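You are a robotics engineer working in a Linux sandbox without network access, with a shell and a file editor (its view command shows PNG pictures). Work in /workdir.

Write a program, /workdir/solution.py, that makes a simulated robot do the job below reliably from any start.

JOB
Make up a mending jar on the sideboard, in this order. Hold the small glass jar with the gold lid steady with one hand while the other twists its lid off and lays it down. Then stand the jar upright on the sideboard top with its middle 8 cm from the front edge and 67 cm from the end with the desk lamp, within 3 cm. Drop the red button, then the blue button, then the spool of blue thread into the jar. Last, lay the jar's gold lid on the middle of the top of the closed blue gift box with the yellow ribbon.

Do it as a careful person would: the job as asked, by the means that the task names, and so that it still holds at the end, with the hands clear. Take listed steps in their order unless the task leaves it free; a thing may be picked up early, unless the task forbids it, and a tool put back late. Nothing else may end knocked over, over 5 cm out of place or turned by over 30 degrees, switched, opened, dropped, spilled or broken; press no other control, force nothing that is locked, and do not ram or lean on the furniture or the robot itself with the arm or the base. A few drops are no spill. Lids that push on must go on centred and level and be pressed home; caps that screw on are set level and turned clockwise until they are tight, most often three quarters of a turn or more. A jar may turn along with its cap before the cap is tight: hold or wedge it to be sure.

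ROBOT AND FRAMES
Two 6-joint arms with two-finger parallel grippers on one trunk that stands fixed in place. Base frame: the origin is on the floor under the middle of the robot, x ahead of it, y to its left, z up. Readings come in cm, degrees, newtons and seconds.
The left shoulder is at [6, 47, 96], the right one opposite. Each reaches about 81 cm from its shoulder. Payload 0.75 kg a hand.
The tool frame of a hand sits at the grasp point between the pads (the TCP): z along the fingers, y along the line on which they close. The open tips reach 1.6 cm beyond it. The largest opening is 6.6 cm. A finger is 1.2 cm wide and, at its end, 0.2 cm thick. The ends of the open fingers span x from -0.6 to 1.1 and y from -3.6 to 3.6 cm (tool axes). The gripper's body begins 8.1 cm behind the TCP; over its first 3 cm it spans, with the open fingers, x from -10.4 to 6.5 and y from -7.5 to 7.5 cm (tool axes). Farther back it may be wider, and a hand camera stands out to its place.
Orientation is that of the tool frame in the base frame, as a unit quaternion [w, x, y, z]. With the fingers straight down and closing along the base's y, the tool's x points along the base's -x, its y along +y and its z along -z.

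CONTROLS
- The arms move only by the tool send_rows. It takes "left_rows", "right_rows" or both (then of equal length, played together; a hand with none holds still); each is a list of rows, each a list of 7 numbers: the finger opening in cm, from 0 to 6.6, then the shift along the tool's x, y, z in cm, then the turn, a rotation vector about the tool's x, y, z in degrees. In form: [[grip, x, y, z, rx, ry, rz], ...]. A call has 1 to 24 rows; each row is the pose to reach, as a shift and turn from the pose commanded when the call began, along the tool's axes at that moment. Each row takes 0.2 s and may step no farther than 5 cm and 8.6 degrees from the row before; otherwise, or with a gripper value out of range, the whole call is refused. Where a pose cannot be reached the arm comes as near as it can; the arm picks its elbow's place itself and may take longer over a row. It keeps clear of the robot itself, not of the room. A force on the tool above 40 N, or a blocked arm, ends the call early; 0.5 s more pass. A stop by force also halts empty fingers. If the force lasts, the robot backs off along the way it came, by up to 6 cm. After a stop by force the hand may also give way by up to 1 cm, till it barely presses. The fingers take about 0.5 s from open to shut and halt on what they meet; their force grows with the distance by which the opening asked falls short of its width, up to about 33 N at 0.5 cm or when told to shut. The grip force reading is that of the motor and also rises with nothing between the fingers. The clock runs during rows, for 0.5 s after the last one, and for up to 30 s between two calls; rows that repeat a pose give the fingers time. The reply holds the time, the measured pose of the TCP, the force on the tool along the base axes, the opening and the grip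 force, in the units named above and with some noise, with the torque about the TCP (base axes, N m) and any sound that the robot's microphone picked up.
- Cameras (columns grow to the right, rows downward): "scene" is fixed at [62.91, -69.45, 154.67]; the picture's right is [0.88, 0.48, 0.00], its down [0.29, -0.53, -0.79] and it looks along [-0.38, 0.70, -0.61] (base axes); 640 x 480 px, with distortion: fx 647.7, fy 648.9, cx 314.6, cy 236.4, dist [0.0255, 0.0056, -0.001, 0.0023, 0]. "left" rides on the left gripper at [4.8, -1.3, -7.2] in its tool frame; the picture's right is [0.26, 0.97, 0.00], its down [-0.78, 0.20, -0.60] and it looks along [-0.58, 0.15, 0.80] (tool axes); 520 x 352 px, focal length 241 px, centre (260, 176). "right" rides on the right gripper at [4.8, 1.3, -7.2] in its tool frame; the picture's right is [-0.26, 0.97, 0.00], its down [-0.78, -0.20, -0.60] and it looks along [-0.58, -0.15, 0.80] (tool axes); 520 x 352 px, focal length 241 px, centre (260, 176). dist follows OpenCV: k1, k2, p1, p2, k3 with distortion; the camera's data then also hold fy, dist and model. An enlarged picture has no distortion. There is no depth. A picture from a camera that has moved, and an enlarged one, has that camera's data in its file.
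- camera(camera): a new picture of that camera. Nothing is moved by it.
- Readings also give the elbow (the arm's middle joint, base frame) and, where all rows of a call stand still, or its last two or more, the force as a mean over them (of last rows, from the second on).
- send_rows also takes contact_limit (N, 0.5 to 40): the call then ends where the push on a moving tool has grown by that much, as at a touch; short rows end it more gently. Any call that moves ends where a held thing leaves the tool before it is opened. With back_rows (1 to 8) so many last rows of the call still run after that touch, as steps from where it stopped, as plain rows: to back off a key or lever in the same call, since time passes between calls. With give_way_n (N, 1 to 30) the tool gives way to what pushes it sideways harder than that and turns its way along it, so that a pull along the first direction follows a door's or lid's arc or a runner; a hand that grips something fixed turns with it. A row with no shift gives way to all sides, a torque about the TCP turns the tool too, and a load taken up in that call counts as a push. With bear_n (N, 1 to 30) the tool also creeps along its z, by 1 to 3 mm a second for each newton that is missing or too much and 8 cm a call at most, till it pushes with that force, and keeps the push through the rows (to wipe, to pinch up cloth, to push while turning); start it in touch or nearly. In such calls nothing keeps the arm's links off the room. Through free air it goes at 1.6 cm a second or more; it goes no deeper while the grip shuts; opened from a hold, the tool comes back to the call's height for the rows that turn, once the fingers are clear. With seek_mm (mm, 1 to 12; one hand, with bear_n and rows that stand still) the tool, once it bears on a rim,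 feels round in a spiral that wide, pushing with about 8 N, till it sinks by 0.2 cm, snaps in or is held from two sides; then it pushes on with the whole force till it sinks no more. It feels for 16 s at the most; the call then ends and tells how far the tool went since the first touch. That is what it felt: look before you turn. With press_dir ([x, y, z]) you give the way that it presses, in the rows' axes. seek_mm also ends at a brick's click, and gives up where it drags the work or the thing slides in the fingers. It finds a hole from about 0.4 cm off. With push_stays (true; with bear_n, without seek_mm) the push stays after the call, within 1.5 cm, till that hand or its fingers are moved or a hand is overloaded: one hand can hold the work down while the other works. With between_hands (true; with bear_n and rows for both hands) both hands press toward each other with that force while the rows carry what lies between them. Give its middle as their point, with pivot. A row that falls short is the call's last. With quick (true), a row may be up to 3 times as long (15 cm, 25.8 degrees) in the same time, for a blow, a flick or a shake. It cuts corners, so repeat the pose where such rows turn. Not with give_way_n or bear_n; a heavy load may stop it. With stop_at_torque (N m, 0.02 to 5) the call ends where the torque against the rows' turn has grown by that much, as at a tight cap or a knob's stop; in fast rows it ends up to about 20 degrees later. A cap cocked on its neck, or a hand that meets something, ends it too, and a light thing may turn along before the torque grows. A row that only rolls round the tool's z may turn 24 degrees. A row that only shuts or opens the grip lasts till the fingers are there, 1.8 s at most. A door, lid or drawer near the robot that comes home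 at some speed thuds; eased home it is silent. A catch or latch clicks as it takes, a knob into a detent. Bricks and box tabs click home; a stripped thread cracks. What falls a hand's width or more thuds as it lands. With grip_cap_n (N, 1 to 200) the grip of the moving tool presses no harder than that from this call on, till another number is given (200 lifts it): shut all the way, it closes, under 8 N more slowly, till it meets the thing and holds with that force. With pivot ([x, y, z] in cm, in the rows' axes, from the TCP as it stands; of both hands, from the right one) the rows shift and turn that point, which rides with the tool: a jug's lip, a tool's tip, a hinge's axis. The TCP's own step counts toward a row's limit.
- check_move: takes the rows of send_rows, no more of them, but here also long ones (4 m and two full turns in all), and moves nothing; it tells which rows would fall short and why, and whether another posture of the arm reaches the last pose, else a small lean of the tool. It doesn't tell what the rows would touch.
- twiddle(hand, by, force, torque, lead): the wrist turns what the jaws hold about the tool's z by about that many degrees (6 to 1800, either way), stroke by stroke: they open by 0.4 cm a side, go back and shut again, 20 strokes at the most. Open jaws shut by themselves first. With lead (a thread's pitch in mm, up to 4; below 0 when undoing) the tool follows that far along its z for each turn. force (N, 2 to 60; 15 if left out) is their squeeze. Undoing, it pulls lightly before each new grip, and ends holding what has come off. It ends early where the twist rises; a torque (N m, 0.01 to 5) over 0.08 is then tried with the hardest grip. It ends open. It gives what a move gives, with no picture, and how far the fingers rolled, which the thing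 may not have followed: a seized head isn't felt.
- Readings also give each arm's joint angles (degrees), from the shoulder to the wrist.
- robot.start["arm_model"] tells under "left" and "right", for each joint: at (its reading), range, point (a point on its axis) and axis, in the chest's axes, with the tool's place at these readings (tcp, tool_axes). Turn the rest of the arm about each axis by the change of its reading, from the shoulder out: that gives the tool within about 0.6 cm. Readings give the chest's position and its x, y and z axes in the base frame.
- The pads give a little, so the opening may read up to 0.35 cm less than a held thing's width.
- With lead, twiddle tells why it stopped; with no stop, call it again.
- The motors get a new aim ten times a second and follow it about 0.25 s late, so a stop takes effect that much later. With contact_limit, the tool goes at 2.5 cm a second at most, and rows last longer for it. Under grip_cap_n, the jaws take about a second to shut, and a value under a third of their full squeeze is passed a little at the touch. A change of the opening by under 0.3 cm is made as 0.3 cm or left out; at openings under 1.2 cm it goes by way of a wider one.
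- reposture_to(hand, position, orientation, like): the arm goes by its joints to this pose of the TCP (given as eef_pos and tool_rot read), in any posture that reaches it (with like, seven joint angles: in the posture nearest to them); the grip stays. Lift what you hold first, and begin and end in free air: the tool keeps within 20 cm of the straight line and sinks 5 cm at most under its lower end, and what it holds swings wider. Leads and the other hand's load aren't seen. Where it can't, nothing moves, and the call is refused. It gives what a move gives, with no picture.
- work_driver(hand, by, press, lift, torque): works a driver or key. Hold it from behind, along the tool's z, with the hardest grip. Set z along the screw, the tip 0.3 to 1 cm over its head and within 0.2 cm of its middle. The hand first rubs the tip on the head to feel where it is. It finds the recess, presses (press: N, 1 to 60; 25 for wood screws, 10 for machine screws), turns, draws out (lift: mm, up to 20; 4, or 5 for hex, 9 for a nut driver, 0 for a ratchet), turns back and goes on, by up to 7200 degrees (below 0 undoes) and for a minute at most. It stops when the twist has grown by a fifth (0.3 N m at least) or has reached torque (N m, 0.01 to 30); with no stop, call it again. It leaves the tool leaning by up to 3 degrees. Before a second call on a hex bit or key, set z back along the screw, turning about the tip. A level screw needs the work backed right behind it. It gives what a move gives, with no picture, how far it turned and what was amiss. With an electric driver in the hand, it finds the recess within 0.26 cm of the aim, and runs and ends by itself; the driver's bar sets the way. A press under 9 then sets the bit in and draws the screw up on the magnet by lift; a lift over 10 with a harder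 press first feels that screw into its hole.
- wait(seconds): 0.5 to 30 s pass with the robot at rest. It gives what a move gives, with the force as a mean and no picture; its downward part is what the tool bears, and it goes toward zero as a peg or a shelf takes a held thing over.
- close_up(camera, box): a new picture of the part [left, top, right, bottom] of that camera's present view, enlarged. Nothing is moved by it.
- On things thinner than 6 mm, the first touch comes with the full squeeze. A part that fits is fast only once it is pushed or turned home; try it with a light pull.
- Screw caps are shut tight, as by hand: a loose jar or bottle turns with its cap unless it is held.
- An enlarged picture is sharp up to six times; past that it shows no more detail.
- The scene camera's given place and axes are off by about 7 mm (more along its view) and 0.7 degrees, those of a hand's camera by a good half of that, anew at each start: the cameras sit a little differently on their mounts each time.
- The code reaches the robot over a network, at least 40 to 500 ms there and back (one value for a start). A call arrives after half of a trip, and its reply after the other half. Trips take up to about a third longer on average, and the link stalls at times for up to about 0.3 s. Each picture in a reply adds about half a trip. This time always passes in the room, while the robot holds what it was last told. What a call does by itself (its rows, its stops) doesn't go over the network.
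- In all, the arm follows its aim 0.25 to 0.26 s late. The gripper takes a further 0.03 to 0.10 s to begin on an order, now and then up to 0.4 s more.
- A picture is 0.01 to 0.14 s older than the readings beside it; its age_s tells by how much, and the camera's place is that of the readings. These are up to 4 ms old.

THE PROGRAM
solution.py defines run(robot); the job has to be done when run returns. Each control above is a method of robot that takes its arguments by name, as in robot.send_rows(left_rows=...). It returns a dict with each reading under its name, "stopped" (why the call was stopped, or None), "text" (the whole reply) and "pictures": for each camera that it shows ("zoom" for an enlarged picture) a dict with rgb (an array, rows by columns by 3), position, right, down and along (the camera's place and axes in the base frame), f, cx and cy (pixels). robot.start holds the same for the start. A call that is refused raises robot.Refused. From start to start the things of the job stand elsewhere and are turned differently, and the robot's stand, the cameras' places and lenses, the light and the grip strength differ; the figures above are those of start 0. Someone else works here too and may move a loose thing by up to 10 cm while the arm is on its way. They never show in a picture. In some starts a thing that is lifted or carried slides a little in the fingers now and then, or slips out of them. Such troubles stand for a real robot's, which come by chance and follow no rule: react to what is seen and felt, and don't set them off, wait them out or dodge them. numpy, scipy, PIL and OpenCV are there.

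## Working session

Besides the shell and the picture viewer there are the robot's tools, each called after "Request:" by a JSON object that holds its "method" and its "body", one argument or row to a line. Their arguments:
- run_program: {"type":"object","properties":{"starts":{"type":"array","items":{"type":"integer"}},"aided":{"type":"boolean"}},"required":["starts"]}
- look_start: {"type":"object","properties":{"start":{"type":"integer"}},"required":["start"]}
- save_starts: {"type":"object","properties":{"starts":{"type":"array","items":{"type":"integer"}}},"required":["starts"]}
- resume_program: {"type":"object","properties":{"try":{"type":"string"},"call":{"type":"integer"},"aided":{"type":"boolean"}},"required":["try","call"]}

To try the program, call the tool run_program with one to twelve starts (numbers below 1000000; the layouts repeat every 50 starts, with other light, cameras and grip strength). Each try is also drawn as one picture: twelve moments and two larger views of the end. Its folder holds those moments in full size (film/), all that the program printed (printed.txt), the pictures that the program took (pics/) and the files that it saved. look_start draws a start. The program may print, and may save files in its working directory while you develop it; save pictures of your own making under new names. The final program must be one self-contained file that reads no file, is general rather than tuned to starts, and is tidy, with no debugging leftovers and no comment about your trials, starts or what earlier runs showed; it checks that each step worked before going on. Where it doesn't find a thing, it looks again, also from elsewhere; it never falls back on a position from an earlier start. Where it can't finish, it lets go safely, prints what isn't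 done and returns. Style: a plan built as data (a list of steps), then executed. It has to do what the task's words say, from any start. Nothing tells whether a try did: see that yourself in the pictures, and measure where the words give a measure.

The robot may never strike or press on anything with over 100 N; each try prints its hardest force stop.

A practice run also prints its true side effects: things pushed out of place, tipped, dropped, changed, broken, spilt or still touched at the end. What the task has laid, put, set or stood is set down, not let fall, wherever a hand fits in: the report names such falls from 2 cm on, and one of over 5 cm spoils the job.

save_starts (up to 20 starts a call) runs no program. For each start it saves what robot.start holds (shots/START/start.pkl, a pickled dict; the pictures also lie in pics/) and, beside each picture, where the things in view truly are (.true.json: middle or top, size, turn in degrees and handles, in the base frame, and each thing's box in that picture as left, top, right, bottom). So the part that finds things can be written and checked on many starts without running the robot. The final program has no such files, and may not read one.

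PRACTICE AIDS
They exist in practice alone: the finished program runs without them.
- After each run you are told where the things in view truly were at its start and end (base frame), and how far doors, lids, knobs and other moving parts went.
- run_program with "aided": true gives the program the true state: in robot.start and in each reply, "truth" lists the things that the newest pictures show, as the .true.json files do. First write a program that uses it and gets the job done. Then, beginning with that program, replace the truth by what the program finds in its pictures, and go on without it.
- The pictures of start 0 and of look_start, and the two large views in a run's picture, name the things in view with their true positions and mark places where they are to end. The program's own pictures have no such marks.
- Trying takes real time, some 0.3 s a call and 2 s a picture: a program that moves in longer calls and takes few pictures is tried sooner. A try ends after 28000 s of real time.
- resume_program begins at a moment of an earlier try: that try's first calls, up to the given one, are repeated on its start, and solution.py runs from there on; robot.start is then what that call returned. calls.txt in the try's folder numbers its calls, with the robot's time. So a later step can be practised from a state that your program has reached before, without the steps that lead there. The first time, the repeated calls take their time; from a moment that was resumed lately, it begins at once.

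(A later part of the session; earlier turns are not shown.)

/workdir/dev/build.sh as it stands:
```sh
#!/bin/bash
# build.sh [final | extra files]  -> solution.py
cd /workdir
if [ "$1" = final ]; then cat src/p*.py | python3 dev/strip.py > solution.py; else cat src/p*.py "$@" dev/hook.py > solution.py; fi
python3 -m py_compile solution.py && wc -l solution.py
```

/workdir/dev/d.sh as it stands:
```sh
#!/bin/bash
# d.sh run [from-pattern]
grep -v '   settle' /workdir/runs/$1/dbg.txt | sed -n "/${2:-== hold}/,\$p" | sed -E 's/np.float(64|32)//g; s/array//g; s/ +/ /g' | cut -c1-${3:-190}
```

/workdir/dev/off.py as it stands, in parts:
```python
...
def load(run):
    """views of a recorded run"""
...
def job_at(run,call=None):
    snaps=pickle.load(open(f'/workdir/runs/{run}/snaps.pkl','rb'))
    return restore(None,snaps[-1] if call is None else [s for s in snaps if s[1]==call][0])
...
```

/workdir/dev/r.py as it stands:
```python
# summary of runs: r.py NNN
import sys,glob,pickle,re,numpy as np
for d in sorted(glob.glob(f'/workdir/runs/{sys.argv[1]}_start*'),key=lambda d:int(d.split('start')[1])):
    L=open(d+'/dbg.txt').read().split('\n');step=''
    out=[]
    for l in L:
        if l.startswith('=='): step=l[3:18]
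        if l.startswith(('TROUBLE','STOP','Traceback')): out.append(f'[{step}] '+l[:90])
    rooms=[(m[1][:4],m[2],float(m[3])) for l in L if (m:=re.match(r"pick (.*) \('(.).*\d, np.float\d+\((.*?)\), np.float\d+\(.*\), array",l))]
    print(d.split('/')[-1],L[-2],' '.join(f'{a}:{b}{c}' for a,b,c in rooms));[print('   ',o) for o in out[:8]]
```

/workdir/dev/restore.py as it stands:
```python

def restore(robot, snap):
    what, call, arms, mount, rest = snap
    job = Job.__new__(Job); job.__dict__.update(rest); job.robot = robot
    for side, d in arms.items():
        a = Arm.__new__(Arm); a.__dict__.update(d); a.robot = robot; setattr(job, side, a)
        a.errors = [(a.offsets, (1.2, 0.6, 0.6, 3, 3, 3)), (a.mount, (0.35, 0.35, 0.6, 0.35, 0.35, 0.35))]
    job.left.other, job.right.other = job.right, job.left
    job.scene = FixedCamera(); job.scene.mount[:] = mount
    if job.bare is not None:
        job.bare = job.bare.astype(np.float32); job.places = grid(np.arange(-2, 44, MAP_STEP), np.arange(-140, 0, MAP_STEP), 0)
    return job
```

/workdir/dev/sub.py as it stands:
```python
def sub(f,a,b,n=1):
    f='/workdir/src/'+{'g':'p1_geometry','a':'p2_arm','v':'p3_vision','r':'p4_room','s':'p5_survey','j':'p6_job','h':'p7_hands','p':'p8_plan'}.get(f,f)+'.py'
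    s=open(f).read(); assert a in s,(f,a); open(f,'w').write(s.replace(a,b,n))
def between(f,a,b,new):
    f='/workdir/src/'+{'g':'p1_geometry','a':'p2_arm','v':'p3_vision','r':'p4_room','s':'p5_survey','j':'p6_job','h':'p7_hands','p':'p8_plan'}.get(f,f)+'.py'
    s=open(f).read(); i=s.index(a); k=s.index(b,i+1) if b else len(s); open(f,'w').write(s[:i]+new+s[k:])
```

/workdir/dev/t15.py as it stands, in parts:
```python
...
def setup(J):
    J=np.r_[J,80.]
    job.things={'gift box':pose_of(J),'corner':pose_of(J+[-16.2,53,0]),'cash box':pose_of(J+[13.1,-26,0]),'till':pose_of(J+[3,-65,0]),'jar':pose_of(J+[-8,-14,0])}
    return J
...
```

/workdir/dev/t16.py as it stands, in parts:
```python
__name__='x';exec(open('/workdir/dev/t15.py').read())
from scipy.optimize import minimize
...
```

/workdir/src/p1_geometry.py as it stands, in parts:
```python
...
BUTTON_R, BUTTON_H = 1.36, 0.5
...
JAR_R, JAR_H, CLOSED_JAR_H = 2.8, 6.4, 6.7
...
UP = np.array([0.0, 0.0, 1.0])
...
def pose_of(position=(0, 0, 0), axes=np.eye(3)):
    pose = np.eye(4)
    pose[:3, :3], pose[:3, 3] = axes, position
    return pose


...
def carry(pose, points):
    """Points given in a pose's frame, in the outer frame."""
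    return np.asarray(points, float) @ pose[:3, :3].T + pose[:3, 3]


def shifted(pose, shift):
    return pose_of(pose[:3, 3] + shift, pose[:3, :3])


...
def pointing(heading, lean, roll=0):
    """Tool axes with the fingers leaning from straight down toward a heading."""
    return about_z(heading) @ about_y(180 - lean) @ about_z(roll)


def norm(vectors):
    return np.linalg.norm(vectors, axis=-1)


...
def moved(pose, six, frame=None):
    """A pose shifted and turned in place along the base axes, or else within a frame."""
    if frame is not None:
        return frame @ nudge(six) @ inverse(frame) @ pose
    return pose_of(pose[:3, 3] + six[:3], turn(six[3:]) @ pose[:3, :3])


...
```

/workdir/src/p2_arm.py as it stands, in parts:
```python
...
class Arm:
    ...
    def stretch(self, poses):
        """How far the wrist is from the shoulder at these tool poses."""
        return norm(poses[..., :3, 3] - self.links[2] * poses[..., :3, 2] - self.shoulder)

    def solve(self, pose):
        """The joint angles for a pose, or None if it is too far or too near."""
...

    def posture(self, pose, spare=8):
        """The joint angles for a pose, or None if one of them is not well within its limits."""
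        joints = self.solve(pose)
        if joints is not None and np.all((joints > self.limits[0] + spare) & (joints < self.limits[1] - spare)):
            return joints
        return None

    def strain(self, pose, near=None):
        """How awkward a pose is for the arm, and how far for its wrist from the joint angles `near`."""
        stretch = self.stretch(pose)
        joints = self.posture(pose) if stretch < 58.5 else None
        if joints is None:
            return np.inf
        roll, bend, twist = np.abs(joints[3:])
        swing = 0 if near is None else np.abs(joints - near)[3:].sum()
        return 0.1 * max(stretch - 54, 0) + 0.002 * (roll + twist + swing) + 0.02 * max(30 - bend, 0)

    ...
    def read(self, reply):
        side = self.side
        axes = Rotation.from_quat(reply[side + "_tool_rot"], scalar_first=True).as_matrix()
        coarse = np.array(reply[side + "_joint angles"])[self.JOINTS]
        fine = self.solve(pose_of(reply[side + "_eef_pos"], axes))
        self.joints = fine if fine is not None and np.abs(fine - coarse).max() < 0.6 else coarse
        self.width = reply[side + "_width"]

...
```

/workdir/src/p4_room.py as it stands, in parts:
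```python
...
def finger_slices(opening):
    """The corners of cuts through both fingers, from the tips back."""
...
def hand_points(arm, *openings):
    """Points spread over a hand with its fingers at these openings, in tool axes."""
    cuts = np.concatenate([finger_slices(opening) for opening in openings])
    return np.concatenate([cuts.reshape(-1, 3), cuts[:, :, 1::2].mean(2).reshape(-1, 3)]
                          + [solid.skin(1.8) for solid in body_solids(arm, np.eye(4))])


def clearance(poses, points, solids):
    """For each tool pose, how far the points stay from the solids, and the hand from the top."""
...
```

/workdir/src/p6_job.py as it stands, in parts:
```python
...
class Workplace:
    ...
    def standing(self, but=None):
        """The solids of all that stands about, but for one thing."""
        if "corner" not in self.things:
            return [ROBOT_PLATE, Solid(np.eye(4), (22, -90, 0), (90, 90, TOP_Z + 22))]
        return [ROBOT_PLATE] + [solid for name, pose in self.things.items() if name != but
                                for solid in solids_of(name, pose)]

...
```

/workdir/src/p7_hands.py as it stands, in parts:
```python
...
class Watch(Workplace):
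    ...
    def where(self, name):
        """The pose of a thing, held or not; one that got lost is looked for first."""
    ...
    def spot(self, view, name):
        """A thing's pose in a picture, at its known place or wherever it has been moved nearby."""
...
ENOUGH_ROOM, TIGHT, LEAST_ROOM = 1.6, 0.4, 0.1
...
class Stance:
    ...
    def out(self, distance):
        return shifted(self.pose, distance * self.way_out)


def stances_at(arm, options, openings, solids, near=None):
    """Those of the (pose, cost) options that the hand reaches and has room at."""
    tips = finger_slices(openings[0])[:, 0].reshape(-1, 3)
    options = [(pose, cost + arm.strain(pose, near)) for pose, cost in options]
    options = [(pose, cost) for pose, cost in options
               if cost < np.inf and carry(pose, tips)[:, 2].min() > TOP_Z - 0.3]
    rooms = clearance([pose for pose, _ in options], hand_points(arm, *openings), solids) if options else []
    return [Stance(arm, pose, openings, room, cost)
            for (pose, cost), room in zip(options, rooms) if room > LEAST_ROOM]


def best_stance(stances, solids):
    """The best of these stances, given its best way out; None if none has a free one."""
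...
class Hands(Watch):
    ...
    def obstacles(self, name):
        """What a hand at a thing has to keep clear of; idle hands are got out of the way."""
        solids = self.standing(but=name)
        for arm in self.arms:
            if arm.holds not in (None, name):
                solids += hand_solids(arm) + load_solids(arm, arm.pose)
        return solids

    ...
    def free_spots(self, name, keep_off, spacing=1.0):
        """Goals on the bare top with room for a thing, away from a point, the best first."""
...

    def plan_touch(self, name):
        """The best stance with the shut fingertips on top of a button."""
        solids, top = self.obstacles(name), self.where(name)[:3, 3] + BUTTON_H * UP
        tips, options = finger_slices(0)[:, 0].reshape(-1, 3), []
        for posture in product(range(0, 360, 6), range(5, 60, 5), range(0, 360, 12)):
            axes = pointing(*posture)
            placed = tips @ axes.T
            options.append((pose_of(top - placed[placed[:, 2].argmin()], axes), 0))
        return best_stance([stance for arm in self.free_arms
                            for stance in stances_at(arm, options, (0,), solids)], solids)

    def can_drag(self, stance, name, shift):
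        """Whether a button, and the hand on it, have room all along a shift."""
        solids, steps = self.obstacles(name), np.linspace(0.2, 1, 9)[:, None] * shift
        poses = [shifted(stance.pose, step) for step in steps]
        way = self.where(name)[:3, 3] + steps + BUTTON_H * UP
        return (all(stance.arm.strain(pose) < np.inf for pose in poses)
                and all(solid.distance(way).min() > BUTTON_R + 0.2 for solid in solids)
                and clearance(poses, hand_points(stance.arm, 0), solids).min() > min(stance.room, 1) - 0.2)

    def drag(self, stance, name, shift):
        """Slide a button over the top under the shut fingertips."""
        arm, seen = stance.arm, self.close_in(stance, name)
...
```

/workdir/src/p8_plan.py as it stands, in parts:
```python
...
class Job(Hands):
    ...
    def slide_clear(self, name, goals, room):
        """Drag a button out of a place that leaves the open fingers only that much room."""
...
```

Request:
{"method": "run_program", "body": {
  "starts": [13,14,8,27,3,22],
  "aided": true
}}

```text
start 13: the program ran to its end; ended at 382 s after 244 calls; force stops 0; side effects: none; picture: runs/020_start13/film.png
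truly, at the start (base frame, cm): small honey jar middle [40.0, 8.0, 95.5], turned -90.0 degrees; sideboard top top [44.8, -9.0, 80.0], turned -90.0 degrees; coat button middle [51.2, 3.9, 80.2], turned -180.0 degrees; jar small top [40.0, 8.0, 92.7], turned -90.0 degrees; coat button middle [36.1, -13.2, 80.2], turned 41.0 degrees; thread spool middle [26.0, -13.6, 82.1], turned 66.0 degrees; small honey jar lid middle [40.0, 8.0, 98.2], turned -90.0 degrees; gift box lid middle [40.0, 8.0, 89.7], turned -90.0 degrees; gift box middle [40.0, 8.0, 84.8], turned -90.0 degrees; cash box key middle [43.9, -18.1, 83.6], turned to 0.0 degrees (shut 0.0, open 90.0); coin middle [31.0, -21.0, 80.1], turned -90.0 degrees; coin middle [29.0, -25.0, 80.1], turned -90.0 degrees; cash box lid middle [52.7, -18.0, 87.6], turned to -0.0 degrees (shut 0.0, open 105.0); coin middle [31.0, -29.0, 80.1], turned -90.0 degrees; twenty pence till key middle [36.0, -45.8, 93.4], slid to -0.0 (shut 0.0, open 0.4); coin middle [29.0, -33.0, 80.1], turned -90.0 degrees
truly, at the end (base frame, cm): small honey jar middle [32.2, -6.0, 83.2], turned -110.0 degrees; sideboard top top [44.8, -9.0, 80.0], turned -90.0 degrees; coat button middle [32.2, -5.7, 80.6], turned 171.0 degrees; jar small top [32.2, -6.0, 80.4], turned -110.0 degrees; coat button middle [32.3, -5.3, 81.1], turned 41.0 degrees; thread spool middle [32.3, -6.3, 83.5], turned 66.0 degrees; small honey jar lid middle [40.4, 8.0, 92.9], turned -141.0 degrees; gift box lid middle [40.0, 8.0, 89.7], turned -90.0 degrees; twenty pence till key middle [36.0, -45.8, 93.4], slid to -0.0 (shut 0.0, open 0.4); fifty pence till key middle [36.0, -51.4, 93.4], slid to -0.0 (shut 0.0, open 0.4); coin middle [29.0, -33.0, 80.1], turned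 -90.0 degrees; coin middle [29.0, -25.0, 80.1], turned -90.0 degrees; coin middle [31.0, -29.0, 80.1], turned -90.0 degrees; one pound fifty till key middle [36.0, -57.0, 93.4], slid to -0.0 (shut 0.0, open 0.4); coin middle [31.0, -21.0, 80.1], turned -90.0 degrees; desk lamp middle [44.1, 50.9, 102.8], turned -99.0 degrees
truly, parts that move: cash box key turns from 0 (shut) to 90 (open) degrees: 0 at the start, 0 to 0 on the way, 0 at the end; cash box lid turns from 0 (shut) to 105 (open) degrees: -0 at the start, -0 to -0 on the way, -0 at the end; twenty pence till key slides from 0 (shut) to 4 (open) mm: -0 at the start, -0 to -0 on the way, -0 at the end; fifty pence till key slides from 0 (shut) to 4 (open) mm: -0 at the start, -0 to -0 on the way, -0 at the end; one pound fifty till key slides from 0 (shut) to 4 (open) mm: -0 at the start, -0 to -0 on the way, -0 at the end; clear till key slides from 0 (shut) to 4 (open) mm: -0 at the start, -0 to -0 on the way, -0 at the end; top sideboard drawer slides from 0 (shut) to 308 (open) mm: 0 at the start, 0 to 0 on the way, 0 at the end

start 14: the program ran to its end; ended at 253 s after 117 calls; force stops 0; side effects: none; picture: runs/020_start14/film.png
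truly, at the start (base frame, cm): small honey jar middle [45.0, 13.0, 95.5], turned -90.0 degrees; sideboard top top [49.8, -4.0, 80.0], turned -90.0 degrees; coat button middle [55.0, 8.8, 80.2], turned -142.0 degrees; jar small top [45.0, 13.0, 92.7], turned -90.0 degrees; coat button middle [31.7, -14.2, 80.2], turned 97.0 degrees; thread spool middle [36.0, -8.1, 82.1], turned 66.0 degrees; small honey jar lid middle [45.0, 13.0, 98.2], turned -90.0 degrees; gift box lid middle [45.0, 13.0, 89.7], turned -90.0 degrees; fifty pence till key middle [41.0, -46.4, 93.4], slid to -0.0 (shut 0.0, open 0.4); one pound fifty till key middle [41.0, -52.0, 93.4], slid to -0.0 (shut 0.0, open 0.4); twenty pence till key middle [41.0, -40.8, 93.4], slid to -0.0 (shut 0.0, open 0.4); clear till key middle [41.0, -57.6, 93.4], slid to -0.0 (shut 0.0, open 0.4); cash till key middle [41.0, -63.2, 93.4], slid to -0.0 (shut 0.0, open 0.4); shop till middle [48.0, -52.0, 90.2], turned -90.0 degrees; till drawer middle [42.6, -52.0, 83.2], slid to 0.0 (shut 0.0, open 15.0); gift box middle [45.0, 13.0, 84.8], turned -90.0 degrees
truly, at the end (base frame, cm): small honey jar middle [37.2, -1.2, 83.2], turned -105.0 degrees; sideboard top top [49.8, -4.0, 80.0], turned -90.0 degrees; coat button middle [55.0, 8.8, 80.2], turned -142.0 degrees; jar small top [37.2, -1.2, 80.4], turned -105.0 degrees; coat button middle [31.7, -14.2, 80.2], turned 97.0 degrees; thread spool middle [36.0, -8.1, 82.1], turned 66.0 degrees; small honey jar lid middle [42.8, -25.5, 80.8], turned 9.0 degrees; gift box lid middle [45.0, 12.9, 89.7], turned -90.0 degrees; twenty pence till key middle [41.0, -40.8, 93.4], slid to -0.0 (shut 0.0, open 0.4); fifty pence till key middle [41.0, -46.4, 93.4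], slid to -0.0 (shut 0.0, open 0.4); one pound fifty till key middle [41.0, -52.0, 93.4], slid to -0.0 (shut 0.0, open 0.4); coin middle [34.0, -28.0, 80.1], turned -90.0 degrees; coin middle [36.0, -24.0, 80.1], turned -90.0 degrees; coin middle [34.0, -20.0, 80.1], turned -90.0 degrees; clear till key middle [41.0, -57.6, 93.4], slid to -0.0 (shut 0.0, open 0.4); coin middle [36.0, -16.0, 80.1], turned -90.0 degrees
truly, parts that move: fifty pence till key slides from 0 (shut) to 4 (open) mm: -0 at the start, -0 to -0 on the way, -0 at the end; one pound fifty till key slides from 0 (shut) to 4 (open) mm: -0 at the start, -0 to -0 on the way, -0 at the end; twenty pence till key slides from 0 (shut) to 4 (open) mm: -0 at the start, -0 to -0 on the way, -0 at the end; clear till key slides from 0 (shut) to 4 (open) mm: -0 at the start, -0 to -0 on the way, -0 at the end; cash till key slides from 0 (shut) to 4 (open) mm: -0 at the start, -0 to -0 on the way, -0 at the end; till drawer slides from 0 (shut) to 150 (open) mm: 0 at the start, 0 to 0 on the way, 0 at the end; cash box key turns from 0 (shut) to 90 (open) degrees: 0 at the start, 0 to 0 on the way, 0 at the end; cash box lid turns from 0 (shut) to 105 (open) degrees: -0 at the start, -0 to -0 on the way, -0 at the end
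drop the red button into the jar: no hand can get at the red button
drop the red button into the jar: no hand can get at the red button
drop the red button into the jar: no hand can get at the red button
drop the red button into the jar: no hand can get at the red button
drop the red button into the jar: no hand can get at the red button
Not done: drop the red button into the jar; drop the blue button into the jar; drop the spool into the jar; lay the lid on the gift box; draw the hands clear

start 8: the program ran to its end; ended at 393 s after 245 calls; force stops 0; side effects: none; picture: runs/020_start8/film.png
truly, at the start (base frame, cm): small honey jar middle [40.0, 13.0, 95.5], turned -90.0 degrees; coat button middle [37.4, 1.1, 80.2], turned -92.0 degrees; jar small top [40.0, 13.0, 92.7], turned -90.0 degrees; coat button middle [36.7, -20.4, 80.2], turned -135.0 degrees; thread spool middle [39.0, -8.7, 82.1], turned -64.0 degrees; small honey jar lid middle [40.0, 13.0, 98.2], turned -90.0 degrees; gift box lid middle [40.0, 13.0, 89.7], turned -90.0 degrees; fifty pence till key middle [36.0, -46.4, 93.4], slid to -0.0 (shut 0.0, open 0.4); one pound fifty till key middle [36.0, -52.0, 93.4], slid to -0.0 (shut 0.0, open 0.4); twenty pence till key middle [36.0, -40.8, 93.4], slid to -0.0 (shut 0.0, open 0.4); clear till key middle [36.0, -57.6, 93.4], slid to -0.0 (shut 0.0, open 0.4); cash till key middle [36.0, -63.2, 93.4], slid to -0.0 (shut 0.0, open 0.4); shop till middle [43.0, -52.0, 90.2], turned -90.0 degrees; till drawer middle [37.6, -52.0, 83.2], slid to 0.0 (shut 0.0, open 15.0); gift box middle [40.0, 13.0, 84.8], turned -90.0 degrees; coin middle [31.0, -24.0, 80.1], turned -90.0 degrees
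truly, at the end (base frame, cm): small honey jar middle [30.9, -1.1, 83.2], turned -102.0 degrees; sideboard top top [44.8, -4.0, 80.0], turned -90.0 degrees; coat button middle [31.1, -1.0, 80.6], turned -82.0 degrees; jar small top [30.9, -1.1, 80.4], turned -102.0 degrees; coat button middle [31.5, -0.2, 81.1], turned -79.0 degrees; thread spool middle [30.9, -0.7, 83.5], turned 2.0 degrees; small honey jar lid middle [40.3, 12.8, 92.9], turned -4.0 degrees; gift box lid middle [40.2, 13.0, 89.7], turned -89.0 degrees; twenty pence till key middle [36.0, -40.8, 93.4], slid to -0.0 (shut 0.0, open 0.4); fifty pence till key middle [36.0, -46.4, 93.4], slid to -0.0 (shut 0.0, open 0.4); one pound fifty till key middle [36.0, -52.0, 93.4], slid to -0.0 (shut 0.0, open 0.4); coin middle [29.0, -28.0, 80.1], turned -90.0 degrees; coin middle [31.0, -24.0, 80.1], turned -90.0 degrees; coin middle [29.0, -20.0, 80.1], turned -90.0 degrees; coin middle [31.0, -16.0, 80.1], turned -90.0 degrees; gift box middle [40.1, 13.0, 84.8], turned -90.0 degrees
truly, parts that move: fifty pence till key slides from 0 (shut) to 4 (open) mm: -0 at the start, -0 to -0 on the way, -0 at the end; one pound fifty till key slides from 0 (shut) to 4 (open) mm: -0 at the start, -0 to -0 on the way, -0 at the end; twenty pence till key slides from 0 (shut) to 4 (open) mm: -0 at the start, -0 to -0 on the way, -0 at the end; clear till key slides from 0 (shut) to 4 (open) mm: -0 at the start, -0 to -0 on the way, -0 at the end; cash till key slides from 0 (shut) to 4 (open) mm: -0 at the start, -0 to -0 on the way, -0 at the end; till drawer slides from 0 (shut) to 150 (open) mm: 0 at the start, 0 to 0 on the way, 0 at the end; cash box key turns from 0 (shut) to 90 (open) degrees: 0 at the start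, 0 to 0 on the way, 0 at the end; cash box lid turns from 0 (shut) to 105 (open) degrees: -0 at the start, -0 to -0 on the way, -0 at the end

start 27: the program ran to its end; ended at 414 s after 284 calls; force stops 0; side effects: none; picture: runs/020_start27/film.png
truly, at the start (base frame, cm): small honey jar middle [50.0, 18.0, 95.5], turned -90.0 degrees; coat button middle [39.8, 13.8, 80.2], turned -150.0 degrees; jar small top [50.0, 18.0, 92.7], turned -90.0 degrees; coat button middle [42.3, -14.0, 80.2], turned 12.0 degrees; thread spool middle [36.8, -9.1, 82.1], turned 13.0 degrees; small honey jar lid middle [50.0, 18.0, 98.2], turned -90.0 degrees; gift box lid middle [50.0, 18.0, 89.7], turned -90.0 degrees; one pound fifty till key middle [46.0, -47.0, 93.4], slid to -0.0 (shut 0.0, open 0.4); fifty pence till key middle [46.0, -41.4, 93.4], slid to -0.0 (shut 0.0, open 0.4); clear till key middle [46.0, -52.6, 93.4], slid to -0.0 (shut 0.0, open 0.4); twenty pence till key middle [46.0, -35.8, 93.4], slid to -0.0 (shut 0.0, open 0.4); cash till key middle [46.0, -58.2, 93.4], slid to -0.0 (shut 0.0, open 0.4); shop till middle [53.0, -47.0, 90.2], turned -90.0 degrees; till drawer middle [47.6, -47.0, 83.2], slid to 0.0 (shut 0.0, open 15.0); gift box middle [50.0, 18.0, 84.8], turned -90.0 degrees; coin middle [39.0, -23.0, 80.1], turned -90.0 degrees
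truly, at the end (base frame, cm): small honey jar middle [41.8, 3.5, 83.2], turned -64.0 degrees; sideboard top top [54.8, 1.0, 80.0], turned -90.0 degrees; coat button middle [41.9, 3.5, 80.6], turned 174.0 degrees; jar small top [41.8, 3.5, 80.4], turned -64.0 degrees; coat button middle [42.7, 4.0, 81.1], turned 17.0 degrees; thread spool middle [41.9, 3.4, 83.5], turned 21.0 degrees; small honey jar lid middle [50.2, 17.9, 92.9], turned 79.0 degrees; gift box lid middle [50.1, 17.9, 89.7], turned -90.0 degrees; twenty pence till key middle [46.0, -35.8, 93.4], slid to -0.0 (shut 0.0, open 0.4); fifty pence till key middle [46.0, -41.4, 93.4], slid to -0.0 (shut 0.0, open 0.4); one pound fifty till key middle [46.0, -47.0, 93.4], slid to -0.0 (shut 0.0, open 0.4); clear till key middle [46.0, -52.6, 93.4], slid to -0.0 (shut 0.0, open 0.4); coin middle [39.0, -23.0, 80.1], turned -90.0 degrees; coin middle [41.0, -19.0, 80.1], turned -90.0 degrees; coin middle [39.0, -15.0, 80.1], turned -90.0 degrees
truly, parts that move: one pound fifty till key slides from 0 (shut) to 4 (open) mm: -0 at the start, -0 to -0 on the way, -0 at the end; fifty pence till key slides from 0 (shut) to 4 (open) mm: -0 at the start, -0 to -0 on the way, -0 at the end; clear till key slides from 0 (shut) to 4 (open) mm: -0 at the start, -0 to -0 on the way, -0 at the end; twenty pence till key slides from 0 (shut) to 4 (open) mm: -0 at the start, -0 to -0 on the way, -0 at the end; cash till key slides from 0 (shut) to 4 (open) mm: -0 at the start, -0 to -0 on the way, -0 at the end; till drawer slides from 0 (shut) to 150 (open) mm: 0 at the start, 0 to 0 on the way, 0 at the end; cash box key turns from 0 (shut) to 90 (open) degrees: 0 at the start, 0 to 0 on the way, 0 at the end; cash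 box lid turns from 0 (shut) to 105 (open) degrees: -0 at the start, -0 to -0 on the way, -0 at the end
drop the red button into the jar: the red button has been moved

start 3: the program ran to its end; ended at 403 s after 272 calls; force stops 0; side effects: none; picture: runs/020_start3/film.png
truly, at the start (base frame, cm): small honey jar middle [50.0, 13.0, 95.5], turned -90.0 degrees; sideboard top top [54.8, -4.0, 80.0], turned -90.0 degrees; coat button middle [50.9, 3.0, 80.2], turned -166.0 degrees; jar small top [50.0, 13.0, 92.7], turned -90.0 degrees; coat button middle [50.1, -14.0, 80.2], turned -23.0 degrees; thread spool middle [50.4, -4.5, 82.1], turned 75.0 degrees; small honey jar lid middle [50.0, 13.0, 98.2], turned -90.0 degrees; gift box lid middle [50.0, 13.0, 89.7], turned -90.0 degrees; fifty pence till key middle [46.0, -46.4, 93.4], slid to -0.0 (shut 0.0, open 0.4); one pound fifty till key middle [46.0, -52.0, 93.4], slid to -0.0 (shut 0.0, open 0.4); twenty pence till key middle [46.0, -40.8, 93.4], slid to -0.0 (shut 0.0, open 0.4); clear till key middle [46.0, -57.6, 93.4], slid to -0.0 (shut 0.0, open 0.4); cash till key middle [46.0, -63.2, 93.4], slid to -0.0 (shut 0.0, open 0.4); shop till middle [53.0, -52.0, 90.2], turned -90.0 degrees; till drawer middle [47.6, -52.0, 83.2], slid to 0.0 (shut 0.0, open 15.0); gift box middle [50.0, 13.0, 84.8], turned -90.0 degrees
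truly, at the end (base frame, cm): small honey jar middle [42.1, -1.4, 83.2], turned -120.0 degrees; sideboard top top [54.8, -4.0, 80.0], turned -90.0 degrees; coat button middle [42.3, -1.3, 80.6], turned -166.0 degrees; jar small top [42.1, -1.4, 80.4], turned -120.0 degrees; coat button middle [42.1, -1.2, 81.1], turned -14.0 degrees; thread spool middle [41.9, -1.5, 83.5], turned 75.0 degrees; small honey jar lid middle [50.3, 12.5, 92.9], turned 42.0 degrees; gift box lid middle [50.0, 12.9, 89.7], turned -90.0 degrees; twenty pence till key middle [46.0, -40.8, 93.4], slid to -0.0 (shut 0.0, open 0.4); fifty pence till key middle [46.0, -46.4, 93.4], slid to -0.0 (shut 0.0, open 0.4); one pound fifty till key middle [46.0, -52.0, 93.4], slid to -0.0 (shut 0.0, open 0.4); coin middle [39.0, -28.0, 80.1], turned -90.0 degrees; coin middle [39.0, -20.0, 80.1], turned -90.0 degrees; coin middle [41.0, -24.0, 80.1], turned -90.0 degrees
truly, parts that move: fifty pence till key slides from 0 (shut) to 4 (open) mm: -0 at the start, -0 to -0 on the way, -0 at the end; one pound fifty till key slides from 0 (shut) to 4 (open) mm: -0 at the start, -0 to -0 on the way, -0 at the end; twenty pence till key slides from 0 (shut) to 4 (open) mm: -0 at the start, -0 to -0 on the way, -0 at the end; clear till key slides from 0 (shut) to 4 (open) mm: -0 at the start, -0 to -0 on the way, -0 at the end; cash till key slides from 0 (shut) to 4 (open) mm: -0 at the start, -0 to -0 on the way, -0 at the end; till drawer slides from 0 (shut) to 150 (open) mm: 0 at the start, 0 to 0 on the way, 0 at the end; cash box key turns from 0 (shut) to 90 (open) degrees: 0 at the start, 0 to 0 on the way, 0 at the end; cash box lid turns from 0 (shut) to 105 (open) degrees: -0 at the start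, -0 to -0 on the way, -0 at the end

start 22: the program ran to its end; ended at 451 s after 271 calls; force stops 0; side effects: none; picture: runs/020_start22/film.png
truly, at the start (base frame, cm): small honey jar middle [40.0, 18.0, 95.5], turned -90.0 degrees; sideboard top top [44.8, 1.0, 80.0], turned -90.0 degrees; coat button middle [52.0, 9.6, 80.2], turned -116.0 degrees; jar small top [40.0, 18.0, 92.7], turned -90.0 degrees; coat button middle [35.3, -5.8, 80.2], turned -117.0 degrees; thread spool middle [26.4, -9.3, 82.1], turned -169.0 degrees; small honey jar lid middle [40.0, 18.0, 98.2], turned -90.0 degrees; gift box lid middle [40.0, 18.0, 89.7], turned -90.0 degrees; one pound fifty till key middle [36.0, -47.0, 93.4], slid to -0.0 (shut 0.0, open 0.4); clear till key middle [36.0, -52.6, 93.4], slid to -0.0 (shut 0.0, open 0.4); fifty pence till key middle [36.0, -41.4, 93.4], slid to -0.0 (shut 0.0, open 0.4); cash till key middle [36.0, -58.2, 93.4], slid to -0.0 (shut 0.0, open 0.4); twenty pence till key middle [36.0, -35.8, 93.4], slid to -0.0 (shut 0.0, open 0.4); shop till middle [43.0, -47.0, 90.2], turned -90.0 degrees; till drawer middle [37.6, -47.0, 83.2], slid to 0.0 (shut 0.0, open 15.0); gift box middle [40.0, 18.0, 84.8], turned -90.0 degrees
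truly, at the end (base frame, cm): small honey jar middle [32.0, 3.9, 83.2], turned -110.0 degrees; sideboard top top [44.8, 1.0, 80.0], turned -90.0 degrees; jar small top [32.0, 3.9, 80.4], turned -110.0 degrees; coat button middle [31.5, 3.7, 81.1], turned -99.0 degrees; thread spool middle [31.8, 4.6, 83.6], turned -172.0 degrees; small honey jar lid middle [40.3, 17.8, 92.9], turned 70.0 degrees; gift box lid middle [40.1, 17.9, 89.7], turned -90.0 degrees; twenty pence till key middle [36.0, -35.8, 93.4], slid to -0.0 (shut 0.0, open 0.4); fifty pence till key middle [36.0, -41.4, 93.4], slid to -0.0 (shut 0.0, open 0.4); one pound fifty till key middle [36.0, -47.0, 93.4], slid to -0.0 (shut 0.0, open 0.4); clear till key middle [36.0, -52.6, 93.4], slid to -0.0 (shut 0.0, open 0.4); coin middle [29.0, -23.0, 80.1], turned -90.0 degrees; cash till key middle [36.0, -58.2, 93.4], slid to -0.0 (shut 0.0, open 0.4); coin middle [31.0, -19.0, 80.1], turned -90.0 degrees; coin middle [29.0, -15.0, 80.1], turned -90.0 degrees; till drawer middle [37.6, -47.0, 83.2], slid to 0.0 (shut 0.0, open 15.0)
truly, parts that move: one pound fifty till key slides from 0 (shut) to 4 (open) mm: -0 at the start, -0 to -0 on the way, -0 at the end; clear till key slides from 0 (shut) to 4 (open) mm: -0 at the start, -0 to -0 on the way, -0 at the end; fifty pence till key slides from 0 (shut) to 4 (open) mm: -0 at the start, -0 to -0 on the way, -0 at the end; cash till key slides from 0 (shut) to 4 (open) mm: -0 at the start, -0 to -0 on the way, -0 at the end; twenty pence till key slides from 0 (shut) to 4 (open) mm: -0 at the start, -0 to -0 on the way, -0 at the end; till drawer slides from 0 (shut) to 150 (open) mm: 0 at the start, 0 to 0 on the way, 0 at the end; cash box lid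 turns from 0 (shut) to 105 (open) degrees: -0 at the start, -0 to -0 on the way, -0 at the end; cash box key turns from 0 (shut) to 90 (open) degrees: 0 at the start, 0 to 0 on the way, 0 at the end
```

```bash
cd /workdir; python3 dev/r.py 020; for s in 13 22 14 8 3; do dev/d.sh 020_start$s '== drop the red' 150 | grep -E '^(touch plan|dragged|spot red|in jar red| touch|pick red)' | head -9; echo; done
```

```text
020_start3 cpu 34 calls 272 clos:l1.5 jar:r1.3 red :r0.4 blue:r1.5 spoo:r1.6 lid:r1.7 lid:l1.6
020_start8 cpu 43 calls 245 clos:l1.6 jar:r1.3 red :r0.3 blue:r1.4 spoo:r1.6 lid:l1.6
020_start13 cpu 44 calls 244 clos:l1.6 jar:r1.3 red :l2.0 blue:r1.8 spoo:r2.8 lid:r1.8
020_start14 cpu 247 calls 117 clos:l1.6 jar:r1.2
    [drop the red bu] TROUBLE no hand can get at the red button 116
    [drop the red bu] TROUBLE no hand can get at the red button 116
    [drop the red bu] TROUBLE no hand can get at the red button 116
    [drop the red bu] TROUBLE no hand can get at the red button 116
    [drop the red bu] TROUBLE no hand can get at the red button 116
020_start22 cpu 35 calls 271 clos:l1.5 jar:r1.4 red :l0.9 blue:r1.9 spoo:l3.1 lid:r1.6 lid:l1.8
020_start27 cpu 30 calls 284 clos:l1.8 jar:r0.7 red :l1.9 red :l1.6 blue:r1.7 spoo:l4.0 lid:r1.8 lid:l1.6
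    [drop the red bu] TROUBLE the red button has been moved 136
touch plan ('left', ([-0.2 , -0.61, -0.77]), (1.0151275524149617), (0.7043314446708474)) -inf
spot red button [50.97 4.24 80. ] [0.03 0.28 0. ] 0.78 [([51.2, 3.9], 80.0, 0), ([36.1, -13.2], 80.0, 0)]
spot red button [51.04 4.29 80. ] [0.06 0.05 0. ] 0.33 [([51.2, 3.9], 80.0, 0), ([36.1, -13.2], 80.0, 0)]
 touch 0.35 [ 0.04 -0.07 -0.23]
 touch 0.75 [ 0.15 -0.2 -0.25]
dragged [2.45 7.03 0.59] [2.53 7.66 0. ]
spot red button [53.52 12.27 80. ] [0.03 0.94 0. ] 0.73 [([53.8, 11.9], 80.0, 0), ([36.1, -13.2], 80.0, 0)]
pick red button ('left', ([53.59, 12.53, 81.74]), (36.0), 4.4, (2.0), (1.05), ([0.08, 0.3 , 0.95]))
spot red button [53.51 12.06 80. ] [-0.01 -0.2 0. ] 0.53 [([53.8, 11.9], 80.0, 0), ([36.1, -13.2], 80.0, 0)]

pick red button ('left', ([52.16, 9.12, 81.69]), (12.0), 3.6, (0.9), (0.72), ([-0.21, 0.02, 0.98]))
spot red button [52.1 8.99 80. ] [ 0.03 -0.14 0. ] 1.0 [([52.0, 9.6], 80.0, 0), ([35.3, -5.8], 80.0, 0)]
spot red button [52.03 8.97 80. ] [-0.07 -0.02 0. ] 0.9 [([52.0, 9.6], 80.0, 0), ([35.3, -5.8], 80.0, 0)]
 touch 0.35 [ 0.06 0.08 -0.24]
 touch 0.75 [ 0.1 -0.07 -0.24]
in jar red button 0.63
 touch 0.35 [ 0.07 0.05 -0.02]
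 touch 0.35 [ 0.06 0.03 -0.01]
 touch 0.35 [-0.25 0.27 -0.31]

touch plan None -inf
touch plan None -inf
touch plan None -inf
touch plan None -inf
touch plan None -inf

touch plan ('right', ([ 0.03, 0.26, -0.97]), (1.6954764208821356), (0.07620301853247449)) 0.27097349875974963
pick red button ('right', ([37.65, 1.54, 81.69]), (12.0), 4.4, (0.3), (0.17), ([-0.16, -0.13, 0.98]))
spot red button [37.55 1.46 80. ] [-0.03 -0.02 0. ] 1.0 [([37.4, 1.1], 80.0, 0), ([36.7, -20.4], 80.0, 0)]
spot red button [37.5 1.39 80. ] [-0.05 -0.07 0. ] 0.97 [([37.4, 1.1], 80.0, 0), ([36.7, -20.4], 80.0, 0)]
 touch 0.35 [ 0.05 0.02 -0.08]
in jar red button 0.75
 touch 0.35 [ 0.01 -0.02 -0.14]
 touch 0.75 [ 0.04 0.01 -0.15]
 touch 0.35 [ 0.22 -0.15 -0.11]

touch plan ('right', ([ 0.29, 0.4 , -0.87]), (1.2341860409448047), (0.4684844299828802)) 0.3628621874696627
pick red button ('right', ([51.39, 2.54, 81.75]), (28.0), 4.4, (0.4), (0.68), ([-0.12, -0.21, 0.97]))
spot red button [51.43 2.54 80. ] [-0.04 -0.16 0. ] 1.0 [([50.9, 3.0], 80.0, 0), ([50.1, -14.0], 80.0, 0)]
spot red button [51.39 2.52 80. ] [-0.04 -0.03 0. ] 1.0 [([50.9, 3.0], 80.0, 0), ([50.1, -14.0], 80.0, 0)]
 touch 0.35 [ 0. 0.05 -0.11]
 touch 0.75 [ 0.11 0.11 -0.15]
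in jar red button 0.47
 touch 0.35 [ 0.22 0.14 -0.07]
 touch 0.35 [ 0.01 -0.11 -0.08]
```

```bash
cd /workdir; cat > dev/t17.py <<'E'
__name__='x';exec(open('/workdir/dev/t15.py').read())
def best(P,arm,w,off,smax,spare,sol=None):
    rng=np.random.default_rng(0)
    tips=finger_slices(w)[:,0].reshape(-1,3);pts=hand_points(arm,w);sol=sol or job.standing()
    def pose(v):
        R=pointing(*v[:3]);t=tips@R.T;low=t[t[:,2]<t[:,2].min()+0.1].mean(0)
        o=np.array([v[3],v[4],0]);o=o*min(1,off/(norm(o)+1e-9))
        return pose_of(P+[0,0,.5]+o-low,R)
    def f(V):
        ps=np.array([pose(v) for v in V]);ok=np.array([s<smax and arm.posture(p,spare) is not None for p,s in zip(ps,arm.stretch(ps))])
        r=np.full(len(V),-9.)
        if ok.any(): r[ok]=clearance(ps[ok],pts,sol)
        return r
    V=rng.uniform([-180,0,-180,-1,-1],[180,70,180,1,1],(5000,5));r=f(V)
    for s in (1,.5,.25,.1):
        top=V[np.argsort(-r)[:20]];N=np.repeat(top,20,0)+rng.normal(size=(400,5))*s*np.array([10,8,10,.4,.4]);V=np.r_[top,N];r=f(V)
    v=V[r.argmax()];return r.max(),v,pose(v)
if sys.argv[1]=='a':
    job=job_at('020_start14');print({k:v[:3,3] for k,v in job.things.items()},job.left.offsets)
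    P=job.things['red button'][:3,3];sol=job.obstacles('red button')
    for off,sm,sp in ((0,58.5,8),(0.6,58.5,8),(0.6,58.5,4),(0.6,59.3,8),(0.6,59.3,4)):
        r,v,p=best(P,job.left,0,off,sm,sp,sol);print(off,sm,sp,round(r,2),v,job.left.solve(p))
        print('   ',np.array([clearance([p],hand_points(job.left,0),[s])[0] for s in sol]).round(1))
else:
  for Jxy in ((40,3),(40,13),(45,8),(45,13),(45,18),(50,18)):
    J=setup(Jxy);print(Jxy)
    for x in (12,9.6):
      print(x,' '.join(f'{best(J+[x,y,0],job.left,0,.6,59.2,6)[0]:4.1f}' if norm((J+[x,y,0]-job.left.shoulder)[:2])<64.5 else '  * ' for y in (-2.5,-5,-7.5,-10)),flush=True)
E
(python3 dev/t17.py a > /tmp/a.txt & python3 dev/t17.py b > /tmp/b.txt; wait); cat /tmp/a.txt /tmp/b.txt
```

```text
{'gift box': array([45.38, 12.83, 80.  ]), 'red button': array([55.31,  8.51, 80.  ]), 'spool': array([36.18, -8.25, 80.  ]), 'blue button': array([ 31.83, -14.37,  80.  ]), 'corner': array([29.64, 65.33, 80.  ]), 'cash box': array([ 58.24, -13.26,  80.  ]), 'till': array([ 44.61, -52.56,  80.  ]), 'lid': array([ 42.88, -25.71,  80.  ]), 'jar': array([37.33, -1.47, 80.  ])} [ 1.6   0.84 -0.84 -3.53 -0.93 -1.15]
0 58.5 8 0.16 [-101.73   53.    111.55    0.47   -0.57] [ 22.5   61.81  50.04  57.33  68.75 146.51]
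    [0.2 0.2 0.2 0.2 0.2 0.2 0.2 0.2 0.2 0.2 0.2 0.2 0.2 0.2 0.2 0.2]
0.6 58.5 8 0.38 [-101.08   49.72 -129.33    0.54    0.29] [22.83 61.91 47.89 53.35 68.57 31.02]
    [1.2 0.4 1.2 0.4 1.2 1.2 1.2 1.2 1.2 1.2 1.2 1.2 1.2 1.2 1.2 1.2]
0.6 58.5 4 0.75 [-104.47   51.35 -130.05    0.77    0.37] [22.3  65.36 41.82 53.84 73.38 31.08]
    [0.9 0.8 0.9 0.7 0.9 0.9 0.9 0.9 0.9 0.9 0.9 0.9 0.9 0.9 0.9 0.9]
0.6 59.3 8 0.31 [-102.07   46.92 -130.88    0.44    0.45] [23.37 61.89 46.39 49.87 69.51 34.63]
    [1.9 0.3 1.9 0.4 1.9 1.9 1.9 1.9 1.9 1.9 1.9 1.9 1.9 1.9 1.9 1.9]
0.6 59.3 4 0.83 [-105.62   50.12 -132.2     0.76    0.72] [22.45 65.78 40.26 52.2  74.64 33.92]
    [1.  0.8 1.  0.8 1.  1.  1.  1.  1.  1.  1.  1.  1.  1.  1.  1. ]
(40, 3)
12   *    *    *    * 
9.6  1.3   *    *    * 
(40, 13)
12  3.5  3.0  2.5  2.0
9.6  2.8  2.6  2.2  1.4
(45, 8)
12   *    *    *    * 
9.6  0.7   *    *    * 
(45, 13)
12  1.9  1.0   *    * 
9.6  1.5  0.5 -0.4   * 
(45, 18)
12  2.7  2.1  1.5  1.9
9.6  2.1  1.5  0.9  1.0
(50, 18)
12  0.8   *    *    * 
9.6  0.3 -0.6   *    * 
```

```bash
cd /workdir; cat > /tmp/e.py <<'E'
import sys; sys.path.insert(0,'/workdir/dev')
from sub import *
between('h','    def plan_touch','    def can_drag','''    def plan_touch(self, name):
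        """The best stance with the shut fingertips on top of a button, or None."""
        solids, top = self.obstacles(name), self.where(name)[:3, 3] + BUTTON_H * UP
        tips, chance = finger_slices(0)[:, 0].reshape(-1, 3), np.random.default_rng(0)

        def onto_button(pose):
            corners = carry(pose, tips)
            off = corners[corners[:, 2].argmin()] - top
            return shifted(pose, off * [1, 1, 0] * 0.55 / max(norm(off[:2]), 0.55) - off)

        poses = [pose_of(top, pointing(*posture))
                 for posture in product(range(0, 360, 12), range(5, 60, 10), range(0, 360, 20))]
        for spread in (1, 0.6, 0.3, 0.3, 0):
            options = [(onto_button(pose), 0) for pose in poses]
            stances = [stance for arm in self.free_arms
                       for stance in stances_at(arm, options, (0,), solids, least_room=-3)]
            poses = [moved(stance.pose, spread * change * (0.4, 0.4, 0, 7, 7, 7))
                     for stance in sorted(stances, key=lambda each: -each.merit)[:20]
                     for change in [0, *chance.normal(size=(24, 6))]]
        return best_stance(stances, solids)

''')
sub('h','spread * change * (0.4, 0.4, 0, 7, 7, 7)','spread * change * np.array([0.4, 0.4, 0, 7, 7, 7])')
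sub('h','def stances_at(arm, options, openings, solids, near=None):','def stances_at(arm, options, openings, solids, near=None, least_room=LEAST_ROOM):')
sub('h','zip(options, rooms) if room > LEAST_ROOM]','zip(options, rooms) if room > least_room]')
between('a','    def posture(','    def strain','''    def posture(self, pose, spare=(4, 3, 4, 8, 8, 8)):
        """The joint angles for a pose, or None unless each is within its limits with that to spare."""
        joints = self.solve(pose)
        if joints is None or np.any((joints < self.limits[0] + spare) | (joints > self.limits[1] - spare)):
            return None
        return joints

''')
sub('a','stretch < 58.5','stretch < 58.8')
E
python3 /tmp/e.py; dev/build.sh; cat > dev/mv.py <<'E'
# mv.py RUN [name]: when did a thing move (truth at pictures)
import sys,pickle,numpy as np
st,log=pickle.load(open(f'/workdir/runs/{sys.argv[1]}/rec.pkl','rb'));name=sys.argv[2] if len(sys.argv)>2 else 'gift box'
steps=[(s[1],s[0]) for s in pickle.load(open(f'/workdir/runs/{sys.argv[1]}/snaps.pkl','rb'))]
last=None;lc=0;out=[]
for i,(n,kw,r) in enumerate(log):
    T=[t for t in r.get('truth') or [] if t['name']==name] if r.get('pictures') else []
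    if T:
        c=(T[0]['centre'],T[0].get('turn',T[0].get('yaw')))
        if c!=last and last: out.append(f"{lc}-{i+1} [{[s for k,s in steps if k<=i][-1][:14]}] {c}")
        last=c;lc=i+1
print(sys.argv[1],'; '.join(out))
E
for r in 020_start8 020_start22 020_start27 020_start3 020_start14 019_start23; do python3 dev/mv.py $r; done
cat > dev/t14.py <<'E'
exec(open('/workdir/dev/off.py').read())
job=job_at('020_start14');t=time.time()
st=job.plan_touch('red button');print(st.room,st.cost,st.way_out,time.time()-t)
job.drag=lambda *a:print('drag',a[2])
goals = [(shifted(job.where('jar'), UP * (JAR_H + 1.6)), 0)]
print(job.slide_clear('red button',goals,-np.inf),time.time()-t)
E
python3 dev/t14.py
```

```text
1831 solution.py
020_start8 127-136 [drop the red b] ([40.1, 13.0, 84.8], -90.0)
020_start22 
020_start27 
020_start3 
020_start14 
019_start23 
0.4598696797546902 0.5772452098520315 [0.18 0.77 0.61] 1.3084840774536133
touch plan ('left', array([-0.18, -0.77, -0.61]), np.float64(0.4598696797546902), np.float64(0.5772452098520315)) -inf
False 2.7276291847229004
```

```bash
cd /workdir; cat > dev/t14.py <<'E'
exec(open('/workdir/dev/off.py').read())
job=job_at('020_start14');t=time.time()
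st=job.plan_touch('red button');print(st.room,st.cost,st.way_out,time.time()-t,job.left.solve(st.pose))
name='red button';start=job.where(name)[:3,3];sol=job.obstacles(name)
spots = sorted((spot for spot, _ in job.free_spots(name, job.jar_spot, 2)),key=lambda spot: norm(spot[:3, 3] - start))[:60]
for sp in spots[:60]:
    sh=sp[:3,3]-start
    if sh[1]>3:
        poses=[shifted(st.pose,k*sh) for k in np.linspace(.2,1,5)]
        print(sh[:2].round(1),np.array([st.arm.strain(p) for p in poses]).round(1),clearance(poses,hand_points(st.arm,0),sol).round(1))
E
python3 dev/t14.py | head -14
```

```text
0.4598696797546902 0.5772452098520315 [0.18 0.77 0.61] 1.0098583698272705 [22.4  64.4  44.46 55.69 71.42 29.36]
[5.9 4.5] [inf inf inf inf inf] [ 0.6 -0.4 -1.5 -2.7 -3.9]
[5.9 6.5] [0.6 inf inf inf inf] [ 0.6 -0.4 -1.5 -2.7 -3.9]
[8.9 3.5] [inf inf inf inf inf] [ 0.2 -1.6 -3.3 -5.1 -6.9]
[9.9 5.5] [inf inf inf inf inf] [-0.  -2.  -3.9 -5.9 -7.9]
[10.9  3.5] [inf inf inf inf inf] [-0.2 -2.4 -4.5 -6.7 -8.9]
[11.9  5.5] [inf inf inf inf inf] [-0.4 -2.8 -5.1 -7.5 -9. ]
[10.9  7.5] [inf inf inf inf inf] [-0.2 -2.4 -4.5 -6.7 -8.9]
[-2.  14.6] [0.4 0.3 0.2 0.1 0.1] [ 0.1 -0.3  0.6  0.6 -0.8]
[ 4.  14.6] [0.5 0.5 0.5 0.5 0.6] [ 0.6  0.4 -0.3 -1.1 -1.9]
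[10.9 10.5] [inf inf inf inf inf] [-0.2 -2.4 -4.5 -6.7 -8.9]
[ 7.  13.5] [0.6 inf inf inf inf] [ 0.6 -0.8 -2.1 -3.5 -4.9]
[ 1.  15.6] [0.5 0.4 0.3 0.3 0.2] [ 0.6  0.6  0.6  0.6 -1.8]
[-9.  13.7] [0.3 0.1 0.1 0.1 0.1] [-0.8 -1.4 -2.  -0.5  0.2]
```

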